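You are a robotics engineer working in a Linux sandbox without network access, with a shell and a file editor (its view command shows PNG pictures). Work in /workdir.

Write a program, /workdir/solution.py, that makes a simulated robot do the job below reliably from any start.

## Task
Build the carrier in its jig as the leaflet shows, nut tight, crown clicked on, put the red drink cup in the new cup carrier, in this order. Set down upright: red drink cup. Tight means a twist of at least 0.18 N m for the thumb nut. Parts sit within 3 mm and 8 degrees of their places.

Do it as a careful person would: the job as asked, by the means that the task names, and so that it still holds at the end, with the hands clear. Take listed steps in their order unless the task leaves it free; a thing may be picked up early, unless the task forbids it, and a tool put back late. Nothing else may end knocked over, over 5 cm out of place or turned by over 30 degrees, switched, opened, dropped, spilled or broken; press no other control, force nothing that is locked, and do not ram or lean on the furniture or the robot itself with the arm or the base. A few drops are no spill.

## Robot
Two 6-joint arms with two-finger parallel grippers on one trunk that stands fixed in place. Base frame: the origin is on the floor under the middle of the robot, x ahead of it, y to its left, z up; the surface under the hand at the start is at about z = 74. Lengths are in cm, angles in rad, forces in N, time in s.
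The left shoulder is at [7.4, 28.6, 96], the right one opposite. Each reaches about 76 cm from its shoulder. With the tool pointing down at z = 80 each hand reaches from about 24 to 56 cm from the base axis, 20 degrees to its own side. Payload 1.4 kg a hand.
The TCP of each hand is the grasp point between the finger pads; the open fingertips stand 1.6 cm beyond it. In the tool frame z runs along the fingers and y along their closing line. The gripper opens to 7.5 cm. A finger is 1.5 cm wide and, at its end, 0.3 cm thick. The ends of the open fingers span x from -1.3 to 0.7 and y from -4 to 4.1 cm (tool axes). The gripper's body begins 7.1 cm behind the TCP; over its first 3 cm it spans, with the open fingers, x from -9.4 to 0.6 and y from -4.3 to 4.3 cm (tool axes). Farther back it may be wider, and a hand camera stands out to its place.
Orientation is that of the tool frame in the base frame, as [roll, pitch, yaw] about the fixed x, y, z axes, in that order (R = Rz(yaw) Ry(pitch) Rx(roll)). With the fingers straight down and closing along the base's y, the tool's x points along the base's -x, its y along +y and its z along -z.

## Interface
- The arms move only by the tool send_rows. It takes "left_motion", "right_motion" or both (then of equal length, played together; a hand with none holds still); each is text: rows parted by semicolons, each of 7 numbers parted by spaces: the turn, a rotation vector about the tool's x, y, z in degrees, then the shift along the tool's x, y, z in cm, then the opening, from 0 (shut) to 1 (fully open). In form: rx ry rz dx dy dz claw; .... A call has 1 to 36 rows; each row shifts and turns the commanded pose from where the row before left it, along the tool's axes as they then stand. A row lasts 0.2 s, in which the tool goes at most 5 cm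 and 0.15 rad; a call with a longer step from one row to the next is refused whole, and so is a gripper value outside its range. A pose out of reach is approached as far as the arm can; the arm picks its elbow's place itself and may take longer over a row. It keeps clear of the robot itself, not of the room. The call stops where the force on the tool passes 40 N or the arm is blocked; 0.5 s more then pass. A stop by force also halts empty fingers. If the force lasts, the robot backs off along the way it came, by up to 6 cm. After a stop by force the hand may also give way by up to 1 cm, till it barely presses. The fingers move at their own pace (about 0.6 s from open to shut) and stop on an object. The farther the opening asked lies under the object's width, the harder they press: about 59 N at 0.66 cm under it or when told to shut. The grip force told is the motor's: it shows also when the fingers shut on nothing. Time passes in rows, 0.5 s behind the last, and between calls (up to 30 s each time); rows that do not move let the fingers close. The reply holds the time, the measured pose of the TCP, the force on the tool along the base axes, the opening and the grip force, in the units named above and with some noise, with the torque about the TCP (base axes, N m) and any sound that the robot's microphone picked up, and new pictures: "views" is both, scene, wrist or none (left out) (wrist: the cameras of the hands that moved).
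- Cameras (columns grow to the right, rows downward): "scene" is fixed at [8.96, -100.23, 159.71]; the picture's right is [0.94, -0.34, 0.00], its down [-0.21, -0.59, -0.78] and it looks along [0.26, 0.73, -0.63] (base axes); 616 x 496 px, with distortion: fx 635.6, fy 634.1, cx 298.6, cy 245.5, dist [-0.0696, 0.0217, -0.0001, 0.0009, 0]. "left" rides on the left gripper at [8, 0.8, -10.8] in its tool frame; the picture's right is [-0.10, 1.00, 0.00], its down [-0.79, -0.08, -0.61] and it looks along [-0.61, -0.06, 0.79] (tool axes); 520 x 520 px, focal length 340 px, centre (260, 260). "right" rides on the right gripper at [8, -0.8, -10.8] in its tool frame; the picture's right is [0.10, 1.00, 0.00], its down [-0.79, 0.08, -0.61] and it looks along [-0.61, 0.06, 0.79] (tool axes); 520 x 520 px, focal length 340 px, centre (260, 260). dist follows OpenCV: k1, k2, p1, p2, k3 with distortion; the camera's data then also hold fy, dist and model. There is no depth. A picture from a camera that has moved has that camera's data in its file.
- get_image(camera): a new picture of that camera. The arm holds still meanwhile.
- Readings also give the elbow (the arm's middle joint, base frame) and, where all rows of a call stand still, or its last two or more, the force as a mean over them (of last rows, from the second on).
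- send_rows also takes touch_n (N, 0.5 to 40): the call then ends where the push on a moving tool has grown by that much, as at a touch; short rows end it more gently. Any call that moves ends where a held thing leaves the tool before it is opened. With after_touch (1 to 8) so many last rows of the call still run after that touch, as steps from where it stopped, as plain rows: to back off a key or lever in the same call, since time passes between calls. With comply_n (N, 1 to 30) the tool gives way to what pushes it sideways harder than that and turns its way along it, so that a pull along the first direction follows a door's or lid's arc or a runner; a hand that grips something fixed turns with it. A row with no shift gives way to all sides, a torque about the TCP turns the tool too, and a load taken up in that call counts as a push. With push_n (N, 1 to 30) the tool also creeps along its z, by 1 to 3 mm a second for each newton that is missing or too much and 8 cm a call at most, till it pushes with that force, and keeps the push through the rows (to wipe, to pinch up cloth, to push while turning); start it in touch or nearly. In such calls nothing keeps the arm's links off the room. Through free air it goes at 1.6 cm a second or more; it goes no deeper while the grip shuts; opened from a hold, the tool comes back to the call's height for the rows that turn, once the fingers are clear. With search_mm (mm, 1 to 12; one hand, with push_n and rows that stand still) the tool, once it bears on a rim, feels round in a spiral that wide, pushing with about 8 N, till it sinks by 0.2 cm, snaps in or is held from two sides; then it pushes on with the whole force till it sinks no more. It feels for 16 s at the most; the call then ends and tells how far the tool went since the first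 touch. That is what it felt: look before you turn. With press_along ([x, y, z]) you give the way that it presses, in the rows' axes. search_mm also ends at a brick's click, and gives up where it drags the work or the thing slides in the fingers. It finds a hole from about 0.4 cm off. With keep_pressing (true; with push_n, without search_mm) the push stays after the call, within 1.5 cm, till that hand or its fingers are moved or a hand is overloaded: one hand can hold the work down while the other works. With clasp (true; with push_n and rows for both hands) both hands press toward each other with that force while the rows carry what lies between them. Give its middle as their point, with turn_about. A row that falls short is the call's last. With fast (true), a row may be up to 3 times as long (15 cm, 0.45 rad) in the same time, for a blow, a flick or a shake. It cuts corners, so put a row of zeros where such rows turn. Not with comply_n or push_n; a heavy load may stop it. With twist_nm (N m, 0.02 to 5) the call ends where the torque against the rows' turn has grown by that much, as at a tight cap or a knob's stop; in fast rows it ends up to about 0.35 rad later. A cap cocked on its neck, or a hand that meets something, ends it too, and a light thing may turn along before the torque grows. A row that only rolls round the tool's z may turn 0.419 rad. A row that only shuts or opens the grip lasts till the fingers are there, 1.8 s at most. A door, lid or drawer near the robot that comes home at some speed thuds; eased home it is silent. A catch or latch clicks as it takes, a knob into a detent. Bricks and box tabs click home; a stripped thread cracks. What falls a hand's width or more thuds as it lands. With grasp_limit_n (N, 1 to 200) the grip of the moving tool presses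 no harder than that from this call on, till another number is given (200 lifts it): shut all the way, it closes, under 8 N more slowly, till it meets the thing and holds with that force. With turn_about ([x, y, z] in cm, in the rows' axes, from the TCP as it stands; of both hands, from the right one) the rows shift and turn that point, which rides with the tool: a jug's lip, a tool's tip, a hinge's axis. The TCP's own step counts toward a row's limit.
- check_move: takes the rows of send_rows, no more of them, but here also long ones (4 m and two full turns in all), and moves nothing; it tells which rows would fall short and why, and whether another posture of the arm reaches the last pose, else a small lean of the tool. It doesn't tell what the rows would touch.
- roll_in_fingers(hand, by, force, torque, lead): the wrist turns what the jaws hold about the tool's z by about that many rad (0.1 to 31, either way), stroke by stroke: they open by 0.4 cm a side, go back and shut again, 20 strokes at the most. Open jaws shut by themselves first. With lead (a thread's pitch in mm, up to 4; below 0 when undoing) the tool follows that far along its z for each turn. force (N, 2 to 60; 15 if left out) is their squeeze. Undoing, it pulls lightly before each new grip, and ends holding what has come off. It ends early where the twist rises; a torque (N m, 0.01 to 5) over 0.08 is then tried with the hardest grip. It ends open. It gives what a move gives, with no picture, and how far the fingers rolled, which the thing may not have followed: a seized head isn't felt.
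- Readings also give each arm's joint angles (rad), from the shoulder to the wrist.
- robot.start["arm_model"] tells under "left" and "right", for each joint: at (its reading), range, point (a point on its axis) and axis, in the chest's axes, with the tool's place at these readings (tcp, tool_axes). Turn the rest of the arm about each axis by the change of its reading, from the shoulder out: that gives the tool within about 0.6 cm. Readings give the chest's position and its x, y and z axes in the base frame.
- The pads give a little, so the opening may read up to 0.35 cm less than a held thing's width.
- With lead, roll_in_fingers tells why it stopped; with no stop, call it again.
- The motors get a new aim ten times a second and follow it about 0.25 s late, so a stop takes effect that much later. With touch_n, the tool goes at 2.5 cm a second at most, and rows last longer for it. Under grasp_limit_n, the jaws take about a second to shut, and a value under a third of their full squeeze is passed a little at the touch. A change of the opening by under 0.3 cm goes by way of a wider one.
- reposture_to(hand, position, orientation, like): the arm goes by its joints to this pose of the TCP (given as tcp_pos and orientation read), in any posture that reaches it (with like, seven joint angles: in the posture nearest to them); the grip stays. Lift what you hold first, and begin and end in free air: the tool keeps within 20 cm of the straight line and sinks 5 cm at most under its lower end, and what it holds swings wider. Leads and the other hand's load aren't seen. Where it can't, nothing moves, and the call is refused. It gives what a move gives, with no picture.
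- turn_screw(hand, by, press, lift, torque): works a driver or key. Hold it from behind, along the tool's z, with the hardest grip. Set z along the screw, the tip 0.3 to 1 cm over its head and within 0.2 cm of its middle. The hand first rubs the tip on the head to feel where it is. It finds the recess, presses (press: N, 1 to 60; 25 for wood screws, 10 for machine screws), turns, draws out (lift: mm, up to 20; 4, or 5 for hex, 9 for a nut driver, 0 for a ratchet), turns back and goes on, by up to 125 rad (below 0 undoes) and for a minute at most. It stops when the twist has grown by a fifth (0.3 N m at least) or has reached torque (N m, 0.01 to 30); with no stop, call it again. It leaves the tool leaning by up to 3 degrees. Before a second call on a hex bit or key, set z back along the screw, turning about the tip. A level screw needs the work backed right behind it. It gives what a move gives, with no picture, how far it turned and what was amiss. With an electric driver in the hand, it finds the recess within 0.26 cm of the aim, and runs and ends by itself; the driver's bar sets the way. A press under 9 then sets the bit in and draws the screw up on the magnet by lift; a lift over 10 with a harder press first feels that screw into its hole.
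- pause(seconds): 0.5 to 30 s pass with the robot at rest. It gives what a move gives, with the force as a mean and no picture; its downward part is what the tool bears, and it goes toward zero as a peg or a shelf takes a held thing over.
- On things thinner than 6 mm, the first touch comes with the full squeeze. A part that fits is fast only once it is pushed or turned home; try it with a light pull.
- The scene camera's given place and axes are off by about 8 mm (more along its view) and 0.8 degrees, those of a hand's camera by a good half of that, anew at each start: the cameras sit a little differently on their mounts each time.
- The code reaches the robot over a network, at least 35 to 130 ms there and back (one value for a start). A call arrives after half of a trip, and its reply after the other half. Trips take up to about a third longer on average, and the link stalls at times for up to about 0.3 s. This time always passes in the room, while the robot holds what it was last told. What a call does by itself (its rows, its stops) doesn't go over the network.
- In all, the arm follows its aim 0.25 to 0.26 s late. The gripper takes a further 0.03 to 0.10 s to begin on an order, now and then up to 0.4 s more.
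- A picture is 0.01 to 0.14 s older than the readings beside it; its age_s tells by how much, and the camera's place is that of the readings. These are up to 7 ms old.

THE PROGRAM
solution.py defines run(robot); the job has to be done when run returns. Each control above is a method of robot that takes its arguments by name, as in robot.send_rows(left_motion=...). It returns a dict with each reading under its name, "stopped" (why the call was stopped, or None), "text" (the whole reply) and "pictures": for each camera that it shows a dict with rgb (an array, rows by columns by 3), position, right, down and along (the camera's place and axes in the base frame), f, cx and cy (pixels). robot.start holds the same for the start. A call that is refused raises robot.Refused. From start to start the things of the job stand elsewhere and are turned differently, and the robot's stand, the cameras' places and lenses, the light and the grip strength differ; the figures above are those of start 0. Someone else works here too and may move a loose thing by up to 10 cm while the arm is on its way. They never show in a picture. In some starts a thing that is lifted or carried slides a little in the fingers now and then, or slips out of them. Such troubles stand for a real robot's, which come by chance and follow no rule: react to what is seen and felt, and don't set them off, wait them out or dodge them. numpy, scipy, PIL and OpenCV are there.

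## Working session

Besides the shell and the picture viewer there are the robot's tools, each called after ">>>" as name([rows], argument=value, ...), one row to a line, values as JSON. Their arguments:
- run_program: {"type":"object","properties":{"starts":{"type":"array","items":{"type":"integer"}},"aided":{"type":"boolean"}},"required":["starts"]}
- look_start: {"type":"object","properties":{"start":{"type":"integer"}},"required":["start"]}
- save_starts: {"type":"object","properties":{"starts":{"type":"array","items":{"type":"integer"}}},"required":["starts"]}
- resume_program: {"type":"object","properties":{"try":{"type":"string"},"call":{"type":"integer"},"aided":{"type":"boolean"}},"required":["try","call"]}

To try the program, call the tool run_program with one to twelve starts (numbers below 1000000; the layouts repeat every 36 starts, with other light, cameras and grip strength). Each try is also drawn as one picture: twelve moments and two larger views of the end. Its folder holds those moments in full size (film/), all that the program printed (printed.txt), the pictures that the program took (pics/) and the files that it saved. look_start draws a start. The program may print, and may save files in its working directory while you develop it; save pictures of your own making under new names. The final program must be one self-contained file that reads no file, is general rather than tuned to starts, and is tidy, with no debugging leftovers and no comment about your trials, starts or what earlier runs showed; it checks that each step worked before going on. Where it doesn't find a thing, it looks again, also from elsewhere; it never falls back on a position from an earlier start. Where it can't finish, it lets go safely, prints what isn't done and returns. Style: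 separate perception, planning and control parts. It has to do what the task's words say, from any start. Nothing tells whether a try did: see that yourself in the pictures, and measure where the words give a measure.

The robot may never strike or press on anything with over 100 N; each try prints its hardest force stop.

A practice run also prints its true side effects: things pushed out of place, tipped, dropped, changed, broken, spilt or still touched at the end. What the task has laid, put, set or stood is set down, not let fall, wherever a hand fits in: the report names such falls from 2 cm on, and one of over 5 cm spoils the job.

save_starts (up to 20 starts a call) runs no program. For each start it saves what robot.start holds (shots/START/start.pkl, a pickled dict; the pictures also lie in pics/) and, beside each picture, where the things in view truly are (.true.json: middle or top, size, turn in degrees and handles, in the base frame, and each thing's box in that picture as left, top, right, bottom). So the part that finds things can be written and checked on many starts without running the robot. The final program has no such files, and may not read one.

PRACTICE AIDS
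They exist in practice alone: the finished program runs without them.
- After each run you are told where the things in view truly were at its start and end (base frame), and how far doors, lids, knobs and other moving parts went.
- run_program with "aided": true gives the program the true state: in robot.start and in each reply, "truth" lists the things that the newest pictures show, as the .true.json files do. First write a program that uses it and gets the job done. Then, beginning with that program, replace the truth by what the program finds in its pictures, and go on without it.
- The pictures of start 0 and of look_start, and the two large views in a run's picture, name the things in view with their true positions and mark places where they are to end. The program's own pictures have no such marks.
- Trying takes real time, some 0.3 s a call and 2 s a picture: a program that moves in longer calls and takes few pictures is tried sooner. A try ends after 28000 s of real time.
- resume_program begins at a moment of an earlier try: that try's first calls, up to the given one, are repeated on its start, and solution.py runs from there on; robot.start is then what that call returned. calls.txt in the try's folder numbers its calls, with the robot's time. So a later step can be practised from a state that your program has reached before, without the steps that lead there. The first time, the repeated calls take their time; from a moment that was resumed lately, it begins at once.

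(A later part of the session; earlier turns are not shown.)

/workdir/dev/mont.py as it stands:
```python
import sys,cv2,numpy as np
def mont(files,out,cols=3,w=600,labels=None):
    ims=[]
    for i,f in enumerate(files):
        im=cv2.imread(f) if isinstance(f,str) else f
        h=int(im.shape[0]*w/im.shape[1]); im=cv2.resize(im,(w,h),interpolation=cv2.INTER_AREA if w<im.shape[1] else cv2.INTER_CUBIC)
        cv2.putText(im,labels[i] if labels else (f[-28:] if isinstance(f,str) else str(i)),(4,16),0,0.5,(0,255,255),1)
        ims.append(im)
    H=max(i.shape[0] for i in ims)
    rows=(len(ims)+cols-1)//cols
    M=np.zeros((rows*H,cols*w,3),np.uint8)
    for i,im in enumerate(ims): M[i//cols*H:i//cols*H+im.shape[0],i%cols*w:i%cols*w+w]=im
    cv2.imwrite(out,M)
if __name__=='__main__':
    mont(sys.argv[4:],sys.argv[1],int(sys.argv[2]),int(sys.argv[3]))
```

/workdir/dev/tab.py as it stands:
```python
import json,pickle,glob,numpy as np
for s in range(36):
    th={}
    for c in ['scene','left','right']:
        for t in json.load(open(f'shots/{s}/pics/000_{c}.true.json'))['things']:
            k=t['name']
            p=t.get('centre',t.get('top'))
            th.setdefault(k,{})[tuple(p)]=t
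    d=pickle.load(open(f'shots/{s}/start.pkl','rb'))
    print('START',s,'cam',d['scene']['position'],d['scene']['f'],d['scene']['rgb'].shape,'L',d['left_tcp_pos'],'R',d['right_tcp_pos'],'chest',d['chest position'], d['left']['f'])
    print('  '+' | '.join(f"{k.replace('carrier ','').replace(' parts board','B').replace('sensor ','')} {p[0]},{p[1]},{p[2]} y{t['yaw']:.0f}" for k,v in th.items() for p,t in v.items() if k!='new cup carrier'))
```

View /workdir/dev/m1.png

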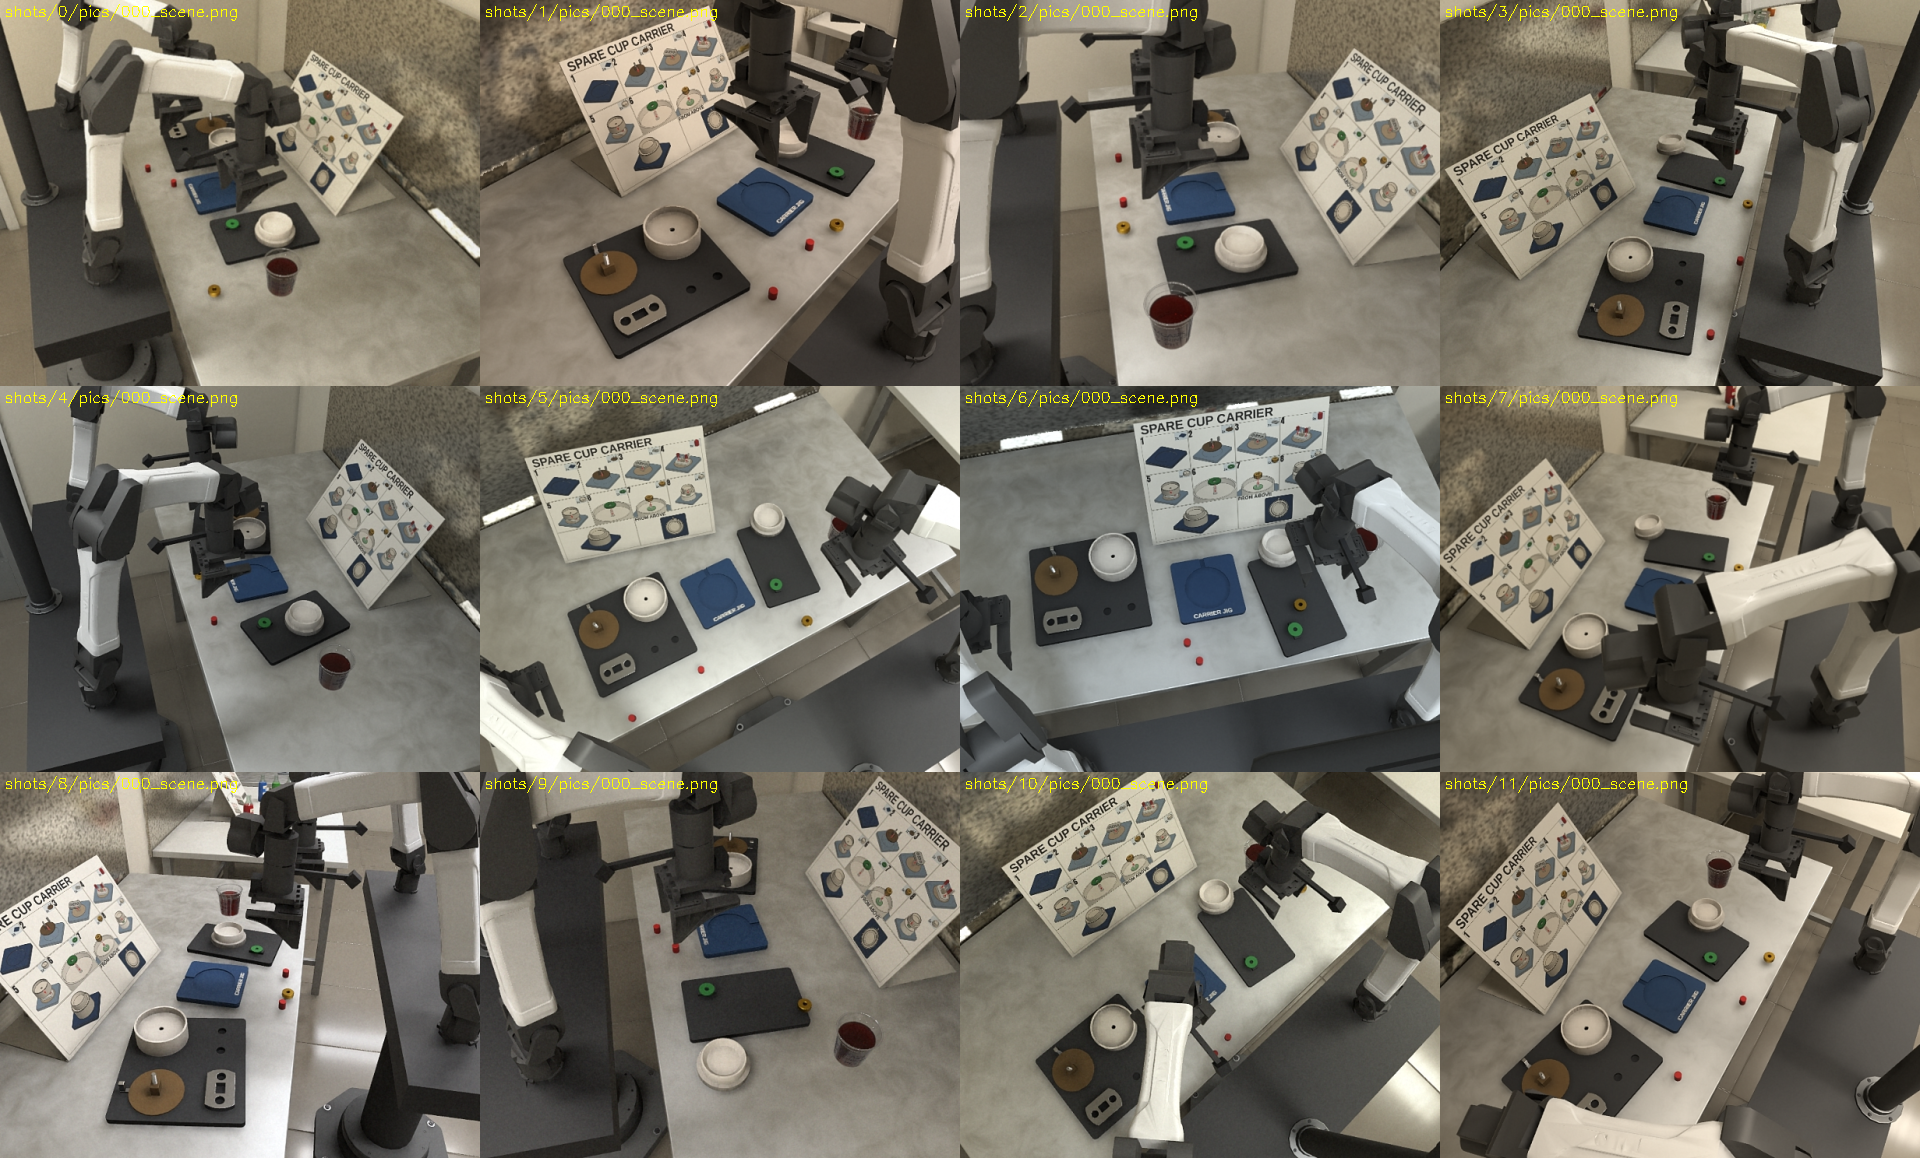

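```bash
cd /workdir; sed -i "s/d\['scene'\]/d['pictures']['scene']/g; s/d\['left'\]/d['pictures']['left']/g" dev/tab.py; python3 dev/tab.py
```

```text
START 0 cam [   8.96 -100.23  159.71] 635.6 (496, 616, 3) L [26.59, 5.28, 95.91] R [34.22, -26.69, 95.65] chest [0.0, -0.01, 96.0] 340.0
  jig 39.5,0.0,74.8 y-90 | sole 48.9,32.0,77.7 y-93 | ballast weight 36.6,32.1,75.7 y-93 | magnet 23.9,16.4,75.0 y127 | magnet 29.2,7.1,75.0 y-147 | shell 48.6,18.2,77.2 y-93 | washer 38.4,-15.3,76.2 y-92 | thumb nut 27.9,-33.0,74.8 y20 | crown 47.3,-21.2,77.0 y-162 | red drink cup 42.2,-36.3,78.1 y-87 | crownB 45.3,-19.1,75.0 y-92 | soleB 43.8,25.2,74.6 y-93
START 1 cam [  1.51  74.99 143.84] 635.6 (496, 616, 3) L [32.28, 23.04, 101.91] R [31.7, -9.87, 95.69] chest [-0.0, -0.01, 95.98] 340.0
  jig 44.5,10.0,74.8 y-90 | sole 53.7,44.6,77.7 y-105 | ballast weight 41.8,47.3,75.7 y-105 | magnet 30.3,14.8,75.0 y28 | magnet 28.6,28.7,75.0 y-100 | shell 50.5,31.2,77.2 y-105 | washer 37.5,-6.6,76.2 y-85 | thumb nut 29.2,6.7,74.8 y-139 | crown 52.1,-8.2,77.0 y-77 | red drink cup 42.5,-26.3,78.1 y-169 | crownB 44.8,-9.5,75.0 y-85 | soleB 47.3,39.1,74.6 y-105
START 2 cam [ 26.51 -66.03 136.41] 568.2 (496, 616, 3) L [34.45, 19.58, 95.74] R [31.58, -10.55, 97.75] chest [0.0, 0.02, 95.99] 340.0
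  jig 44.5,10.0,74.8 y-90 | sole 56.5,43.2,77.7 y-95 | ballast weight 44.2,43.8,75.7 y-95 | magnet 29.6,29.3,75.0 y112 | magnet 29.0,11.3,75.0 y95 | shell 55.7,29.4,77.2 y-95 | washer 39.2,-5.2,76.2 y-89 | thumb nut 28.1,3.1,74.8 y-161 | crown 49.0,-9.4,77.0 y-6 | red drink cup 33.1,-23.3,78.1 y51 | crownB 46.3,-8.5,75.0 y-89 | soleB 51.1,36.6,74.6 y-95
START 3 cam [ 18.01  78.6  149.83] 495.6 (496, 616, 3) L [25.37, 10.45, 101.24] R [30.12, -13.94, 100.84] chest [0.01, -0.02, 96.02] 340.0
  jig 39.5,5.0,74.8 y-90 | sole 42.0,40.3,77.7 y-82 | ballast weight 30.0,38.0,75.7 y-82 | magnet 19.6,17.5,75.0 y134 | magnet 21.9,38.5,75.0 y65 | shell 44.4,26.7,77.2 y-82 | washer 30.6,-9.3,76.2 y-94 | thumb nut 21.1,-3.1,74.8 y-43 | crown 50.2,-22.5,76.7 y-163 | red drink cup 30.4,-29.0,78.1 y-151 | crownB 37.4,-13.3,75.0 y-94 | soleB 38.3,32.7,74.6 y-82
START 4 cam [ 16.72 -91.07 167.67] 635.6 (496, 616, 3) L [35.23, 18.74, 95.77] R [30.6, -13.31, 95.68] chest [-0.01, 0.0, 95.98] 340.0
  jig 49.5,5.0,74.8 y-90 | sole 56.6,35.6,77.7 y-107 | ballast weight 44.7,38.7,75.7 y-107 | magnet 34.7,-7.6,75.0 y128 | magnet 40.7,23.7,75.4 y-107 | shell 53.0,22.3,77.2 y-107 | washer 46.4,-12.8,76.2 y-76 | thumb nut 35.1,10.2,74.8 y107 | crown 56.4,-14.4,77.0 y-5 | red drink cup 56.1,-32.3,78.1 y-40 | soleB 50.0,30.3,74.6 y-107 | crownB 54.0,-14.5,75.0 y-76
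START 5 cam [ 15.42  24.45 174.99] 532.3 (496, 616, 3) L [33.48, 51.48, 95.79] R [28.76, -16.8, 100.8] chest [-0.0, -0.01, 96.01] 340.0
  jig 49.5,5.0,74.8 y-90 | sole 55.2,36.1,77.7 y-91 | ballast weight 42.9,35.7,75.7 y-91 | magnet 30.9,37.3,75.0 y-141 | magnet 33.5,17.9,75.0 y-136 | shell 55.5,22.3,77.2 y-91 | washer 44.0,-9.3,76.2 y-99 | thumb nut 32.0,-11.5,74.8 y-47 | crown 61.7,-17.2,77.0 y141 | red drink cup 49.0,-33.1,78.1 y155 | crownB 50.4,-13.9,75.0 y-99 | soleB 50.3,29.1,74.6 y-91
START 6 cam [  3.16  10.93 179.68] 635.6 (496, 616, 3) L [27.81, 42.9, 98.75] R [34.36, -19.62, 95.68] chest [0.0, 0.01, 96.0] 340.0
  jig 44.5,0.0,74.8 y-90 | sole 54.8,33.8,77.7 y-90 | ballast weight 42.6,33.3,75.7 y-90 | magnet 28.1,5.1,75.0 y139 | magnet 32.6,6.9,75.0 y-22 | shell 55.4,20.1,77.2 y-90 | washer 30.8,-16.9,76.2 y-83 | thumb nut 36.1,-19.5,76.0 y96 | crown 50.9,-18.5,76.9 y-3 | red drink cup 47.4,-37.2,78.1 y66 | crownB 38.2,-19.4,75.0 y-83 | leaflet 67.5,-10.5,87.3 y-90 | soleB 50.1,26.8,74.6 y-90
START 7 cam [ 24.83  67.7  155.6 ] 497.9 (496, 616, 3) L [27.49, 43.85, 97.88] R [33.89, -20.25, 95.61] chest [0.01, -0.0, 95.99] 340.0
  jig 49.5,5.0,74.8 y-90 | sole 60.8,39.0,77.7 y-92 | ballast weight 48.5,38.8,75.7 y-92 | magnet 39.8,18.5,75.0 y-40 | magnet 36.1,-2.7,75.0 y-61 | shell 60.8,25.2,77.2 y-92 | washer 40.5,-12.2,76.2 y-82 | thumb nut 31.4,-11.8,74.8 y51 | crown 62.2,-18.6,76.7 y-85 | red drink cup 44.5,-34.6,78.1 y16 | crownB 47.9,-14.8,75.0 y-82 | soleB 55.8,32.1,74.6 y-92
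START 8 cam [ 36.03  85.99 135.92] 527.3 (496, 616, 3) L [35.83, 17.12, 95.67] R [31.83, -10.22, 95.65] chest [0.01, -0.02, 96.01] 340.0
  jig 54.5,10.0,74.8 y-90 | sole 58.1,43.9,77.7 y-81 | ballast weight 46.1,41.4,75.7 y-81 | magnet 37.4,15.2,75.0 y-164 | magnet 37.6,3.0,75.0 y13 | shell 60.7,30.3,77.2 y-81 | washer 46.1,-4.9,76.2 y-98 | thumb nut 36.4,11.1,74.8 y-7 | crown 54.7,-9.8,77.0 y-110 | red drink cup 58.1,-28.3,78.1 y24 | crownB 52.6,-9.3,75.0 y-98 | soleB 54.5,36.2,74.6 y-81
START 9 cam [ 25.5  -67.53 147.31] 562.7 (496, 616, 3) L [27.76, 43.09, 97.5] R [29.15, -16.19, 99.91] chest [0.02, 0.0, 95.99] 340.0
  jig 44.5,5.0,74.8 y-90 | sole 53.5,38.5,77.7 y-107 | ballast weight 41.6,41.7,75.7 y-107 | magnet 31.1,1.5,75.0 y-106 | magnet 27.7,8.7,75.0 y-8 | shell 49.7,25.2,77.2 y-107 | washer 35.5,-12.8,76.2 y-92 | thumb nut 53.7,-20.9,76.0 y-104 | crown 35.2,-29.8,75.8 y119 | red drink cup 58.9,-32.2,78.1 y-142 | crownB 42.4,-16.6,75.0 y-92 | soleB 46.8,33.2,74.6 y-107
START 10 cam [ 17.6   12.22 180.17] 561.8 (496, 616, 3) L [27.27, 4.61, 95.87] R [34.32, -29.86, 95.61] chest [-0.0, 0.02, 96.01] 340.0
  jig 39.5,-5.0,74.8 y-90 | sole 42.7,28.9,77.7 y-91 | ballast weight 30.4,28.6,75.7 y-91 | magnet 22.9,-3.8,75.0 y12 | magnet 22.1,1.3,75.0 y101 | shell 42.8,15.1,77.2 y-91 | washer 32.6,-21.2,76.2 y-98 | thumb nut 38.7,-46.6,74.8 y-81 | crown 52.1,-27.0,76.8 y155 | red drink cup 52.2,-42.6,78.1 y-116 | crownB 39.0,-25.7,75.0 y-98 | soleB 37.8,22.0,74.6 y-91
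START 11 cam [ 17.7   40.54 165.74] 569.0 (496, 616, 3) L [30.07, 38.6, 95.44] R [28.3, -27.74, 100.91] chest [0.02, 0.01, 95.99] 340.0
  jig 44.5,-5.0,74.8 y-90 | sole 55.9,26.3,77.7 y-99 | ballast weight 43.7,27.7,75.7 y-99 | magnet 31.8,11.1,75.0 y61 | magnet 27.7,-12.9,75.0 y170 | shell 54.2,12.6,77.2 y-99 | washer 39.7,-19.4,76.2 y-98 | thumb nut 27.2,-27.8,74.8 y-92 | crown 46.9,-30.9,77.0 y-89 | red drink cup 50.8,-45.9,78.1 y133 | crownB 46.1,-23.9,75.0 y-98 | soleB 50.1,20.1,74.6 y-99
START 12 cam [ 17.13 -74.27 140.49] 564.8 (496, 616, 3) L [27.09, 44.84, 98.58] R [33.46, -21.3, 95.53] chest [-0.0, -0.02, 96.01] 340.0
  jig 44.5,5.0,74.8 y-90 | sole 48.6,38.9,77.7 y-107 | ballast weight 36.7,42.1,75.7 y-107 | magnet 32.7,-5.6,75.0 y-33 | magnet 27.6,5.2,75.0 y175 | shell 44.9,25.6,77.2 y-107 | washer 42.8,-9.6,76.2 y-93 | thumb nut 28.3,-4.0,74.8 y153 | crown 57.0,-15.6,77.0 y103 | red drink cup 34.9,-39.9,78.1 y14 | crownB 49.6,-13.4,75.0 y-93 | soleB 41.9,33.7,74.6 y-107
START 13 cam [ 31.48  73.84 147.58] 486.0 (496, 616, 3) L [26.92, 44.82, 95.32] R [30.93, -12.12, 95.65] chest [0.0, 0.0, 95.99] 340.0
  jig 49.5,5.0,74.8 y-90 | sole 52.4,39.6,77.7 y-85 | ballast weight 40.3,37.9,75.7 y-85 | magnet 32.3,42.1,75.0 y157 | magnet 31.6,30.5,75.0 y-172 | shell 54.2,25.9,77.2 y-85 | washer 43.3,-9.6,76.2 y-93 | thumb nut 30.3,10.4,74.8 y-62 | crown 41.5,-28.2,75.8 y3 | red drink cup 57.4,-34.9,78.1 y-69 | crownB 50.1,-13.5,75.0 y-93 | soleB 48.4,32.1,74.6 y-85
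START 14 cam [-13.52 -92.98 226.8 ] 635.6 (496, 616, 3) L [31.0, 12.37, 99.44] R [31.56, -53.19, 95.63] chest [0.03, 0.01, 96.0] 340.0
  jig 49.5,5.0,74.8 y-90 | sole 53.3,34.7,77.7 y-96 | ballast weight 41.0,35.5,75.7 y-96 | magnet 40.5,25.5,75.4 y-96 | magnet 31.7,30.4,75.0 y33 | shell 52.3,20.9,77.2 y-96 | washer 46.1,-13.7,76.2 y-100 | thumb nut 32.4,5.9,74.8 y15 | crown 57.5,-19.2,77.0 y170 | red drink cup 62.5,-38.4,78.1 y-132 | soleB 47.8,28.2,74.6 y-96 | crownB 52.4,-18.3,75.0 y-100
START 15 cam [ 22.39  44.45 170.55] 579.0 (496, 616, 3) L [29.32, 40.92, 95.32] R [32.87, -28.5, 100.61] chest [-0.01, 0.01, 95.99] 340.0
  jig 49.5,-5.0,74.8 y-90 | sole 53.0,28.3,77.7 y-97 | ballast weight 40.7,29.2,75.7 y-97 | magnet 30.8,3.6,75.0 y-122 | magnet 38.4,0.5,75.0 y28 | shell 51.8,14.5,77.2 y-97 | washer 42.0,-19.7,76.2 y-90 | thumb nut 40.2,-40.3,74.8 y-29 | crown 54.2,-23.2,77.0 y180 | red drink cup 58.9,-48.1,78.1 y20 | crownB 49.0,-23.2,75.0 y-90 | soleB 47.4,21.9,74.6 y-97
START 16 cam [   0.45 -136.44  195.89] 635.6 (496, 616, 3) L [28.51, 41.78, 97.89] R [33.66, -20.51, 98.22] chest [0.01, -0.0, 96.01] 340.0
  jig 49.5,-5.0,74.8 y-90 | sole 60.3,29.0,77.7 y-94 | ballast weight 48.0,29.3,75.7 y-94 | magnet 34.2,14.1,75.0 y-178 | magnet 39.6,32.5,75.0 y62 | shell 59.9,15.2,77.2 y-94 | washer 43.9,-21.0,76.2 y-103 | thumb nut 33.0,-17.4,74.8 y-69 | crown 63.4,-31.1,76.6 y-17 | red drink cup 47.9,-51.3,78.1 y-48 | crownB 49.9,-26.0,75.0 y-103 | soleB 55.1,22.3,74.6 y-94
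START 17 cam [ 22.72  82.6  141.92] 584.0 (496, 616, 3) L [31.71, 10.0, 95.74] R [34.22, -20.27, 97.91] chest [0.01, -0.0, 96.0] 340.0
  jig 44.5,5.0,74.8 y-90 | sole 49.3,41.4,77.7 y-79 | ballast weight 37.3,38.5,75.7 y-79 | magnet 28.0,20.9,75.0 y-60 | magnet 32.5,2.8,75.0 y-136 | shell 52.4,27.9,77.2 y-79 | washer 34.8,-12.7,76.2 y-95 | thumb nut 27.5,11.1,74.8 y-74 | crown 29.1,-28.8,75.8 y79 | red drink cup 56.2,-37.4,78.1 y78 | crownB 41.5,-16.8,75.0 y-95 | soleB 46.0,33.6,74.6 y-79 | leaflet 72.5,-6.4,87.3 y-101
START 18 cam [  6.17 -74.37 139.65] 635.6 (496, 616, 3) L [32.63, 8.54, 95.62] R [31.56, -23.79, 95.59] chest [-0.01, -0.01, 96.0] 340.0
  jig 49.5,-5.0,74.8 y-90 | sole 55.0,25.2,77.7 y-86 | ballast weight 42.8,23.8,75.7 y-86 | magnet 37.2,-3.0,75.0 y160 | magnet 32.6,14.5,75.0 y-16 | shell 56.5,11.5,77.2 y-86 | washer 39.9,-18.4,76.2 y-94 | thumb nut 31.5,-25.1,74.8 y153 | crown 58.9,-29.6,76.8 y94 | red drink cup 41.8,-44.2,78.1 y-9 | crownB 46.7,-22.4,75.0 y-94 | soleB 50.8,17.9,74.6 y-86
START 19 cam [ 13.13  77.59 151.45] 606.8 (496, 616, 3) L [34.35, 19.75, 95.63] R [26.99, -4.04, 95.65] chest [0.01, 0.01, 96.0] 340.0
  jig 44.5,15.0,74.8 y-90 | sole 51.0,49.2,77.7 y-75 | ballast weight 39.2,45.5,75.7 y-75 | magnet 30.7,17.8,75.0 y100 | magnet 29.7,11.5,75.0 y37 | shell 54.9,36.0,77.2 y-75 | washer 33.4,-1.4,76.2 y-92 | thumb nut 35.7,-17.9,74.8 y-53 | crown 55.5,-4.8,76.5 y-126 | red drink cup 49.4,-20.4,78.1 y-160 | crownB 40.2,-5.2,75.0 y-92 | soleB 48.2,41.2,74.6 y-75
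START 20 cam [ -1.08   7.49 180.67] 578.8 (496, 616, 3) L [29.84, 39.25, 98.02] R [30.65, -25.09, 95.59] chest [-0.01, -0.01, 96.0] 340.0
  jig 39.5,0.0,74.8 y-90 | sole 46.6,36.5,77.7 y-79 | ballast weight 34.6,33.6,75.7 y-79 | magnet 30.1,10.2,75.0 y95 | magnet 24.6,2.7,75.0 y177 | shell 49.7,23.0,77.2 y-79 | washer 37.5,-13.9,76.2 y-91 | thumb nut 24.3,-4.9,74.8 y122 | crown 26.4,-32.7,75.8 y170 | red drink cup 40.6,-44.4,78.1 y15 | crownB 44.5,-17.5,75.0 y-91 | soleB 43.2,28.7,74.6 y-79
START 21 cam [ 11.9   17.1  176.73] 562.5 (496, 616, 3) L [29.0, 41.09, 95.3] R [29.72, -26.27, 100.74] chest [0.01, 0.01, 95.99] 340.0
  jig 44.5,-5.0,74.8 y-90 | sole 49.6,31.1,77.7 y-85 | ballast weight 37.4,29.5,75.7 y-85 | magnet 29.9,0.6,75.0 y120 | magnet 28.8,22.0,75.0 y-63 | shell 51.2,17.4,77.2 y-85 | washer 35.0,-23.3,76.2 y-88 | thumb nut 31.9,-30.5,76.0 y-132 | crown 55.7,-27.0,76.7 y-89 | red drink cup 35.9,-43.7,78.1 y52 | crownB 42.1,-26.6,75.0 y-88 | soleB 45.4,23.7,74.6 y-85
START 22 cam [  9.42   3.81 178.05] 530.8 (496, 616, 3) L [28.15, 18.13, 101.1] R [31.79, -9.54, 95.81] chest [-0.01, -0.01, 95.99] 340.0
  jig 49.5,15.0,74.8 y-90 | sole 53.3,49.4,77.7 y-99 | ballast weight 41.1,50.9,75.7 y-99 | magnet 32.9,19.8,75.0 y-176 | magnet 32.8,9.1,75.0 y-65 | shell 51.5,35.7,77.2 y-99 | washer 41.5,-0.5,76.2 y-83 | thumb nut 35.3,14.5,74.8 y-98 | crown 60.7,-1.9,77.0 y-15 | red drink cup 43.3,-23.8,78.1 y-150 | crownB 48.8,-3.1,75.0 y-83 | soleB 47.5,43.2,74.6 y-99
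START 23 cam [ 27.68  77.58 140.22] 551.2 (496, 616, 3) L [30.38, 14.75, 102.16] R [30.49, -13.39, 95.65] chest [0.01, -0.0, 96.01] 340.0
  jig 54.5,10.0,74.8 y-90 | sole 58.5,39.8,77.7 y-89 | ballast weight 46.3,39.0,75.7 y-89 | magnet 37.5,21.8,75.0 y-172 | magnet 37.7,37.7,75.0 y92 | shell 59.3,26.0,77.2 y-89 | washer 45.5,-5.0,76.2 y-90 | thumb nut 40.1,12.5,74.8 y-118 | crown 42.0,-24.0,75.8 y125 | red drink cup 66.8,-30.5,78.1 y24 | crownB 52.5,-8.5,75.0 y-90 | soleB 53.9,32.7,74.6 y-89
START 24 cam [ 32.78  10.84 181.9 ] 553.5 (496, 616, 3) L [26.3, 46.18, 95.35] R [31.57, -11.06, 95.71] chest [-0.01, 0.01, 96.02] 340.0
  jig 54.5,5.0,74.8 y-90 | sole 64.0,35.6,77.7 y-110 | ballast weight 52.3,39.4,75.7 y-110 | magnet 42.3,9.5,75.0 y71 | magnet 36.9,22.0,75.0 y-20 | shell 59.6,22.6,77.2 y-110 | washer 41.2,-11.6,76.2 y-85 | thumb nut 34.2,-8.7,74.8 y102 | crown 53.7,-14.0,77.0 y-175 | red drink cup 56.2,-32.4,78.1 y51 | crownB 48.5,-14.5,75.0 y-85 | soleB 57.1,30.7,74.6 y-110
START 25 cam [ 19.45  48.01 167.86] 556.6 (496, 616, 3) L [29.45, 40.46, 95.41] R [29.97, -25.85, 95.52] chest [-0.01, 0.03, 95.99] 340.0
  jig 44.5,0.0,74.8 y-90 | sole 53.7,32.3,77.7 y-94 | ballast weight 27.9,2.4,74.5 y74 | magnet 30.2,17.5,75.0 y111 | magnet 34.2,6.8,75.0 y179 | shell 53.2,18.6,77.2 y-94 | washer 35.5,-15.2,76.2 y-85 | thumb nut 40.2,-30.0,74.8 y153 | crown 57.7,-21.3,76.6 y-78 | red drink cup 42.1,-44.8,78.1 y-33 | crownB 42.8,-18.1,75.0 y-85 | soleB 48.5,25.7,74.6 y-94
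START 26 cam [ 36.27 -85.46 139.41] 492.0 (496, 616, 3) L [29.09, 41.16, 95.46] R [31.94, -23.41, 100.12] chest [-0.0, -0.0, 96.01] 340.0
  jig 54.5,-5.0,74.8 y-90 | sole 60.6,29.4,77.7 y-100 | ballast weight 48.4,31.1,75.7 y-100 | magnet 39.1,0.7,75.0 y-75 | magnet 37.9,28.8,75.0 y86 | shell 58.5,15.7,77.2 y-100 | washer 46.5,-20.7,76.2 y-114 | thumb nut 49.4,-46.5,74.8 y110 | crown 40.3,-35.9,75.8 y79 | red drink cup 59.9,-47.0,78.1 y11 | crownB 51.5,-26.7,75.0 y-114 | soleB 54.6,23.4,74.6 y-100
START 27 cam [ 27.31  -6.25 178.72] 479.0 (496, 616, 3) L [27.14, 44.67, 100.98] R [29.05, -16.29, 98.3] chest [-0.01, -0.02, 95.98] 340.0
  jig 44.5,5.0,74.8 y-90 | sole 51.1,39.4,77.7 y-79 | ballast weight 39.2,36.5,75.7 y-79 | magnet 30.5,41.8,75.0 y-179 | magnet 26.9,16.0,75.0 y62 | shell 54.2,25.9,77.2 y-79 | washer 41.8,-8.8,76.2 y-98 | thumb nut 25.1,-6.5,74.8 y-150 | crown 59.2,-25.2,76.6 y-30 | red drink cup 42.2,-30.1,78.1 y5 | crownB 48.2,-13.3,75.0 y-98 | soleB 47.8,31.6,74.6 y-79
START 28 cam [  9.67  78.04 135.28] 603.6 (496, 616, 3) L [30.86, 13.38, 97.88] R [30.12, -14.37, 99.18] chest [-0.01, 0.0, 96.0] 340.0
  jig 44.5,5.0,74.8 y-90 | sole 47.9,39.7,77.7 y-78 | ballast weight 36.0,36.6,75.7 y-78 | magnet 27.2,36.1,75.0 y111 | magnet 28.3,4.6,75.0 y156 | shell 51.3,26.3,77.2 y-78 | washer 37.5,-9.6,76.2 y-85 | thumb nut 27.2,-17.0,74.8 y156 | crown 52.5,-14.6,77.0 y33 | red drink cup 41.1,-29.4,78.1 y-131 | crownB 44.8,-12.5,75.0 y-85 | soleB 44.7,31.9,74.6 y-78
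START 29 cam [ 15.61  76.69 146.39] 580.1 (496, 616, 3) L [31.53, 11.42, 99.07] R [30.93, -11.76, 98.39] chest [0.01, -0.01, 96.0] 340.0
  jig 44.5,10.0,74.8 y-90 | sole 48.4,42.5,77.7 y-80 | ballast weight 36.4,39.8,75.7 y-80 | magnet 31.2,9.1,75.0 y141 | magnet 27.3,7.4,75.0 y38 | shell 51.2,29.0,77.2 y-80 | washer 39.8,-3.5,76.2 y-95 | thumb nut 47.3,-6.8,76.0 y48 | crown 51.3,-23.4,75.8 y-123 | red drink cup 36.6,-32.2,78.1 y-180 | crownB 46.4,-7.5,75.0 y-95 | soleB 44.9,34.7,74.6 y-80
START 30 cam [ 15.08  85.43 144.35] 516.8 (496, 616, 3) L [34.92, 18.89, 95.66] R [27.32, -43.97, 98.59] chest [0.01, -0.0, 95.98] 340.0
  jig 49.5,15.0,74.8 y-90 | sole 52.8,52.0,77.7 y-71 | ballast weight 41.3,47.6,75.7 y-71 | magnet 32.5,37.1,75.0 y169 | magnet 37.5,18.7,75.0 y-80 | shell 57.6,39.1,77.2 y-71 | washer 47.5,-2.6,76.2 y-83 | thumb nut 42.2,-10.9,75.2 y-57 | crown 68.6,-13.9,76.5 y-1 | red drink cup 38.0,-24.8,78.1 y115 | soleB 50.5,43.9,74.6 y-71 | crownB 54.9,-5.2,75.0 y-83
START 31 cam [ 21.12  13.43 177.22] 561.3 (496, 616, 3) L [34.63, 19.61, 95.73] R [35.38, -17.56, 95.68] chest [0.01, 0.0, 96.01] 340.0
  jig 54.5,5.0,74.8 y-90 | sole 61.4,38.1,77.7 y-80 | ballast weight 49.3,35.5,75.7 y-80 | magnet 37.7,21.5,75.0 y169 | magnet 40.8,27.4,75.0 y180 | shell 64.1,24.5,77.2 y-80 | washer 46.0,-10.5,76.2 y-88 | thumb nut 38.3,-15.1,74.8 y29 | crown 63.5,-12.2,77.0 y112 | red drink cup 41.3,-29.8,78.1 y80 | crownB 53.1,-13.7,75.0 y-88 | soleB 57.8,30.3,74.6 y-80
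START 32 cam [ 22.   -75.17 137.57] 568.7 (496, 616, 3) L [27.26, 45.05, 95.35] R [30.9, -12.25, 98.64] chest [0.0, 0.03, 95.99] 340.0
  jig 54.5,5.0,74.8 y-90 | sole 61.3,37.6,77.7 y-94 | ballast weight 49.0,38.0,75.7 y-94 | magnet 35.9,2.8,75.0 y-173 | magnet 40.6,14.1,75.0 y-109 | shell 60.7,23.8,77.2 y-94 | washer 47.3,-9.3,76.2 y-98 | thumb nut 43.9,-21.7,74.8 y24 | crown 61.1,-21.7,77.0 y-89 | red drink cup 52.4,-36.8,78.1 y-49 | crownB 53.7,-13.7,75.0 y-98 | soleB 56.0,31.0,74.6 y-94
START 33 cam [ 55.97 -76.54 145.69] 580.9 (496, 616, 3) L [32.94, 22.53, 98.77] R [27.99, -43.28, 99.91] chest [0.03, 0.0, 96.0] 340.0
  jig 54.5,15.0,74.8 y-90 | sole 63.1,49.6,77.7 y-90 | ballast weight 50.8,49.1,75.7 y-90 | magnet 38.4,16.9,75.0 y135 | magnet 43.2,16.2,75.0 y12 | shell 63.6,35.9,77.2 y-90 | washer 44.1,1.1,76.2 y-90 | thumb nut 44.7,-13.7,74.8 y-8 | crown 58.8,-6.7,77.0 y90 | red drink cup 48.1,-26.2,78.1 y81 | crownB 51.0,-2.5,75.0 y-90 | soleB 58.3,42.6,74.6 y-90
START 34 cam [  7.45 -65.93 139.87] 635.6 (496, 616, 3) L [30.68, 13.94, 98.77] R [30.78, -12.75, 95.71] chest [0.02, -0.01, 95.99] 340.0
  jig 49.5,5.0,74.8 y-90 | sole 55.8,40.5,77.7 y-77 | ballast weight 43.9,37.3,75.7 y-77 | magnet 34.0,12.6,75.0 y-106 | magnet 33.1,23.9,75.0 y-118 | shell 59.3,27.2,77.2 y-77 | washer 37.2,-13.1,76.2 y-75 | thumb nut 43.3,-29.2,74.8 y0 | crown 58.4,-13.3,76.7 y44 | red drink cup 55.7,-32.4,78.1 y-120 | crownB 44.8,-14.8,75.0 y-75 | soleB 52.7,32.6,74.6 y-77
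START 35 cam [  -3.68 -110.27  212.31] 635.6 (496, 616, 3) L [29.48, 40.02, 95.4] R [36.16, -35.25, 95.67] chest [-0.0, 0.01, 96.01] 340.0
  jig 49.5,-5.0,74.8 y-90 | sole 51.3,26.1,77.7 y-84 | ballast weight 39.1,24.4,75.7 y-84 | magnet 36.7,-9.4,75.0 y81 | shell 53.0,12.4,77.2 y-84 | washer 40.4,-19.9,76.2 y-91 | thumb nut 56.8,-34.8,74.8 y80 | crown 58.0,-23.1,77.0 y42 | red drink cup 44.1,-46.1,78.1 y172 | crownB 47.4,-23.5,75.0 y-91 | soleB 47.2,18.7,74.6 y-84
```

```bash
cd /workdir; python3 dev/mont.py dev/m1.png 4 480 $(for s in $(seq 12 23); do echo shots/$s/pics/000_scene.png; done); python3 dev/mont.py dev/m2.png 4 480 $(for s in $(seq 24 35); do echo shots/$s/pics/000_scene.png; done)
python3 - <<'E'
import json
for s in range(36):
    seen=set()
    for c in ['scene','left','right']:
        for t in json.load(open(f'shots/{s}/pics/000_{c}.true.json'))['things']:
            k=(t['name'],tuple(t.get('centre',t.get('top'))))
            if k in seen: continue
            seen.add(k)
            if t.get('tilt',0)!=0 or t['name'] in('leaflet',): print(s,t)
    
E
```

```text
3 {'name': 'carrier crown', 'centre': [50.2, -22.5, 76.7], 'size': [9.7, 9.5, 3.6], 'yaw': -163.0, 'tilt': 10, 'foot_top_z': [73.7, 79.7], 'box': [278, 172, 316, 200]}
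6 {'name': 'carrier crown', 'centre': [50.9, -18.5, 76.9], 'size': [9.7, 9.5, 3.6], 'yaw': -3.0, 'tilt': 13, 'foot_top_z': [73.8, 80.0], 'box': [382, 183, 431, 234]}
7 {'name': 'carrier crown', 'centre': [62.2, -18.6, 76.7], 'size': [9.7, 9.5, 3.6], 'yaw': -85.0, 'tilt': 11, 'foot_top_z': [74.0, 79.5], 'box': [249, 164, 288, 198]}
10 {'name': 'carrier crown', 'centre': [52.1, -27.0, 76.8], 'size': [9.7, 9.5, 3.6], 'yaw': 155.0, 'tilt': 12, 'foot_top_z': [73.7, 79.9], 'box': [304, 138, 352, 183]}
16 {'name': 'carrier crown', 'centre': [63.4, -31.1, 76.6], 'size': [9.7, 9.5, 3.6], 'yaw': -17.0, 'tilt': 10, 'foot_top_z': [73.9, 79.3], 'box': [357, 283, 394, 316]}
18 {'name': 'thumb nut', 'centre': [31.5, -25.1, 74.8], 'size': [2.7, 2.7, 1.6], 'yaw': 153.0, 'tilt': 180, 'foot_top_z': [74.0, 75.6], 'box': [262, 321, 283, 341]}
18 {'name': 'carrier crown', 'centre': [58.9, -29.6, 76.8], 'size': [9.7, 9.5, 3.6], 'yaw': 94.0, 'tilt': 12, 'foot_top_z': [73.6, 79.9], 'box': [419, 241, 486, 301]}
19 {'name': 'carrier crown', 'centre': [55.5, -4.8, 76.5], 'size': [9.7, 9.5, 3.6], 'yaw': -126.0, 'tilt': 9, 'foot_top_z': [73.7, 79.3], 'box': [305, 150, 351, 177]}
21 {'name': 'carrier crown', 'centre': [55.7, -27.0, 76.7], 'size': [9.7, 9.5, 3.6], 'yaw': -89.0, 'tilt': 12, 'foot_top_z': [74.0, 79.5], 'box': [330, 147, 379, 191]}
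25 {'name': 'carrier crown', 'centre': [57.7, -21.3, 76.6], 'size': [9.7, 9.5, 3.6], 'yaw': -78.0, 'tilt': 10, 'foot_top_z': [73.9, 79.3], 'box': [227, 165, 273, 206]}
27 {'name': 'carrier crown', 'centre': [59.2, -25.2, 76.6], 'size': [9.7, 9.5, 3.6], 'yaw': -30.0, 'tilt': 9, 'foot_top_z': [73.7, 79.4], 'box': [439, 263, 485, 310]}
30 {'name': 'thumb nut', 'centre': [42.2, -10.9, 75.2], 'size': [2.7, 2.7, 1.6], 'yaw': -57.0, 'tilt': 90, 'foot_top_z': [73.5, 77.0], 'box': [384, 221, 392, 230]}
30 {'name': 'carrier crown', 'centre': [68.6, -13.9, 76.5], 'size': [9.7, 9.5, 3.6], 'yaw': -1.0, 'tilt': 9, 'foot_top_z': [73.7, 79.4], 'box': [275, 176, 312, 202]}
34 {'name': 'carrier crown', 'centre': [58.4, -13.3, 76.7], 'size': [9.7, 9.5, 3.6], 'yaw': 44.0, 'tilt': 12, 'foot_top_z': [73.7, 79.8], 'box': [347, 257, 412, 308]}
```

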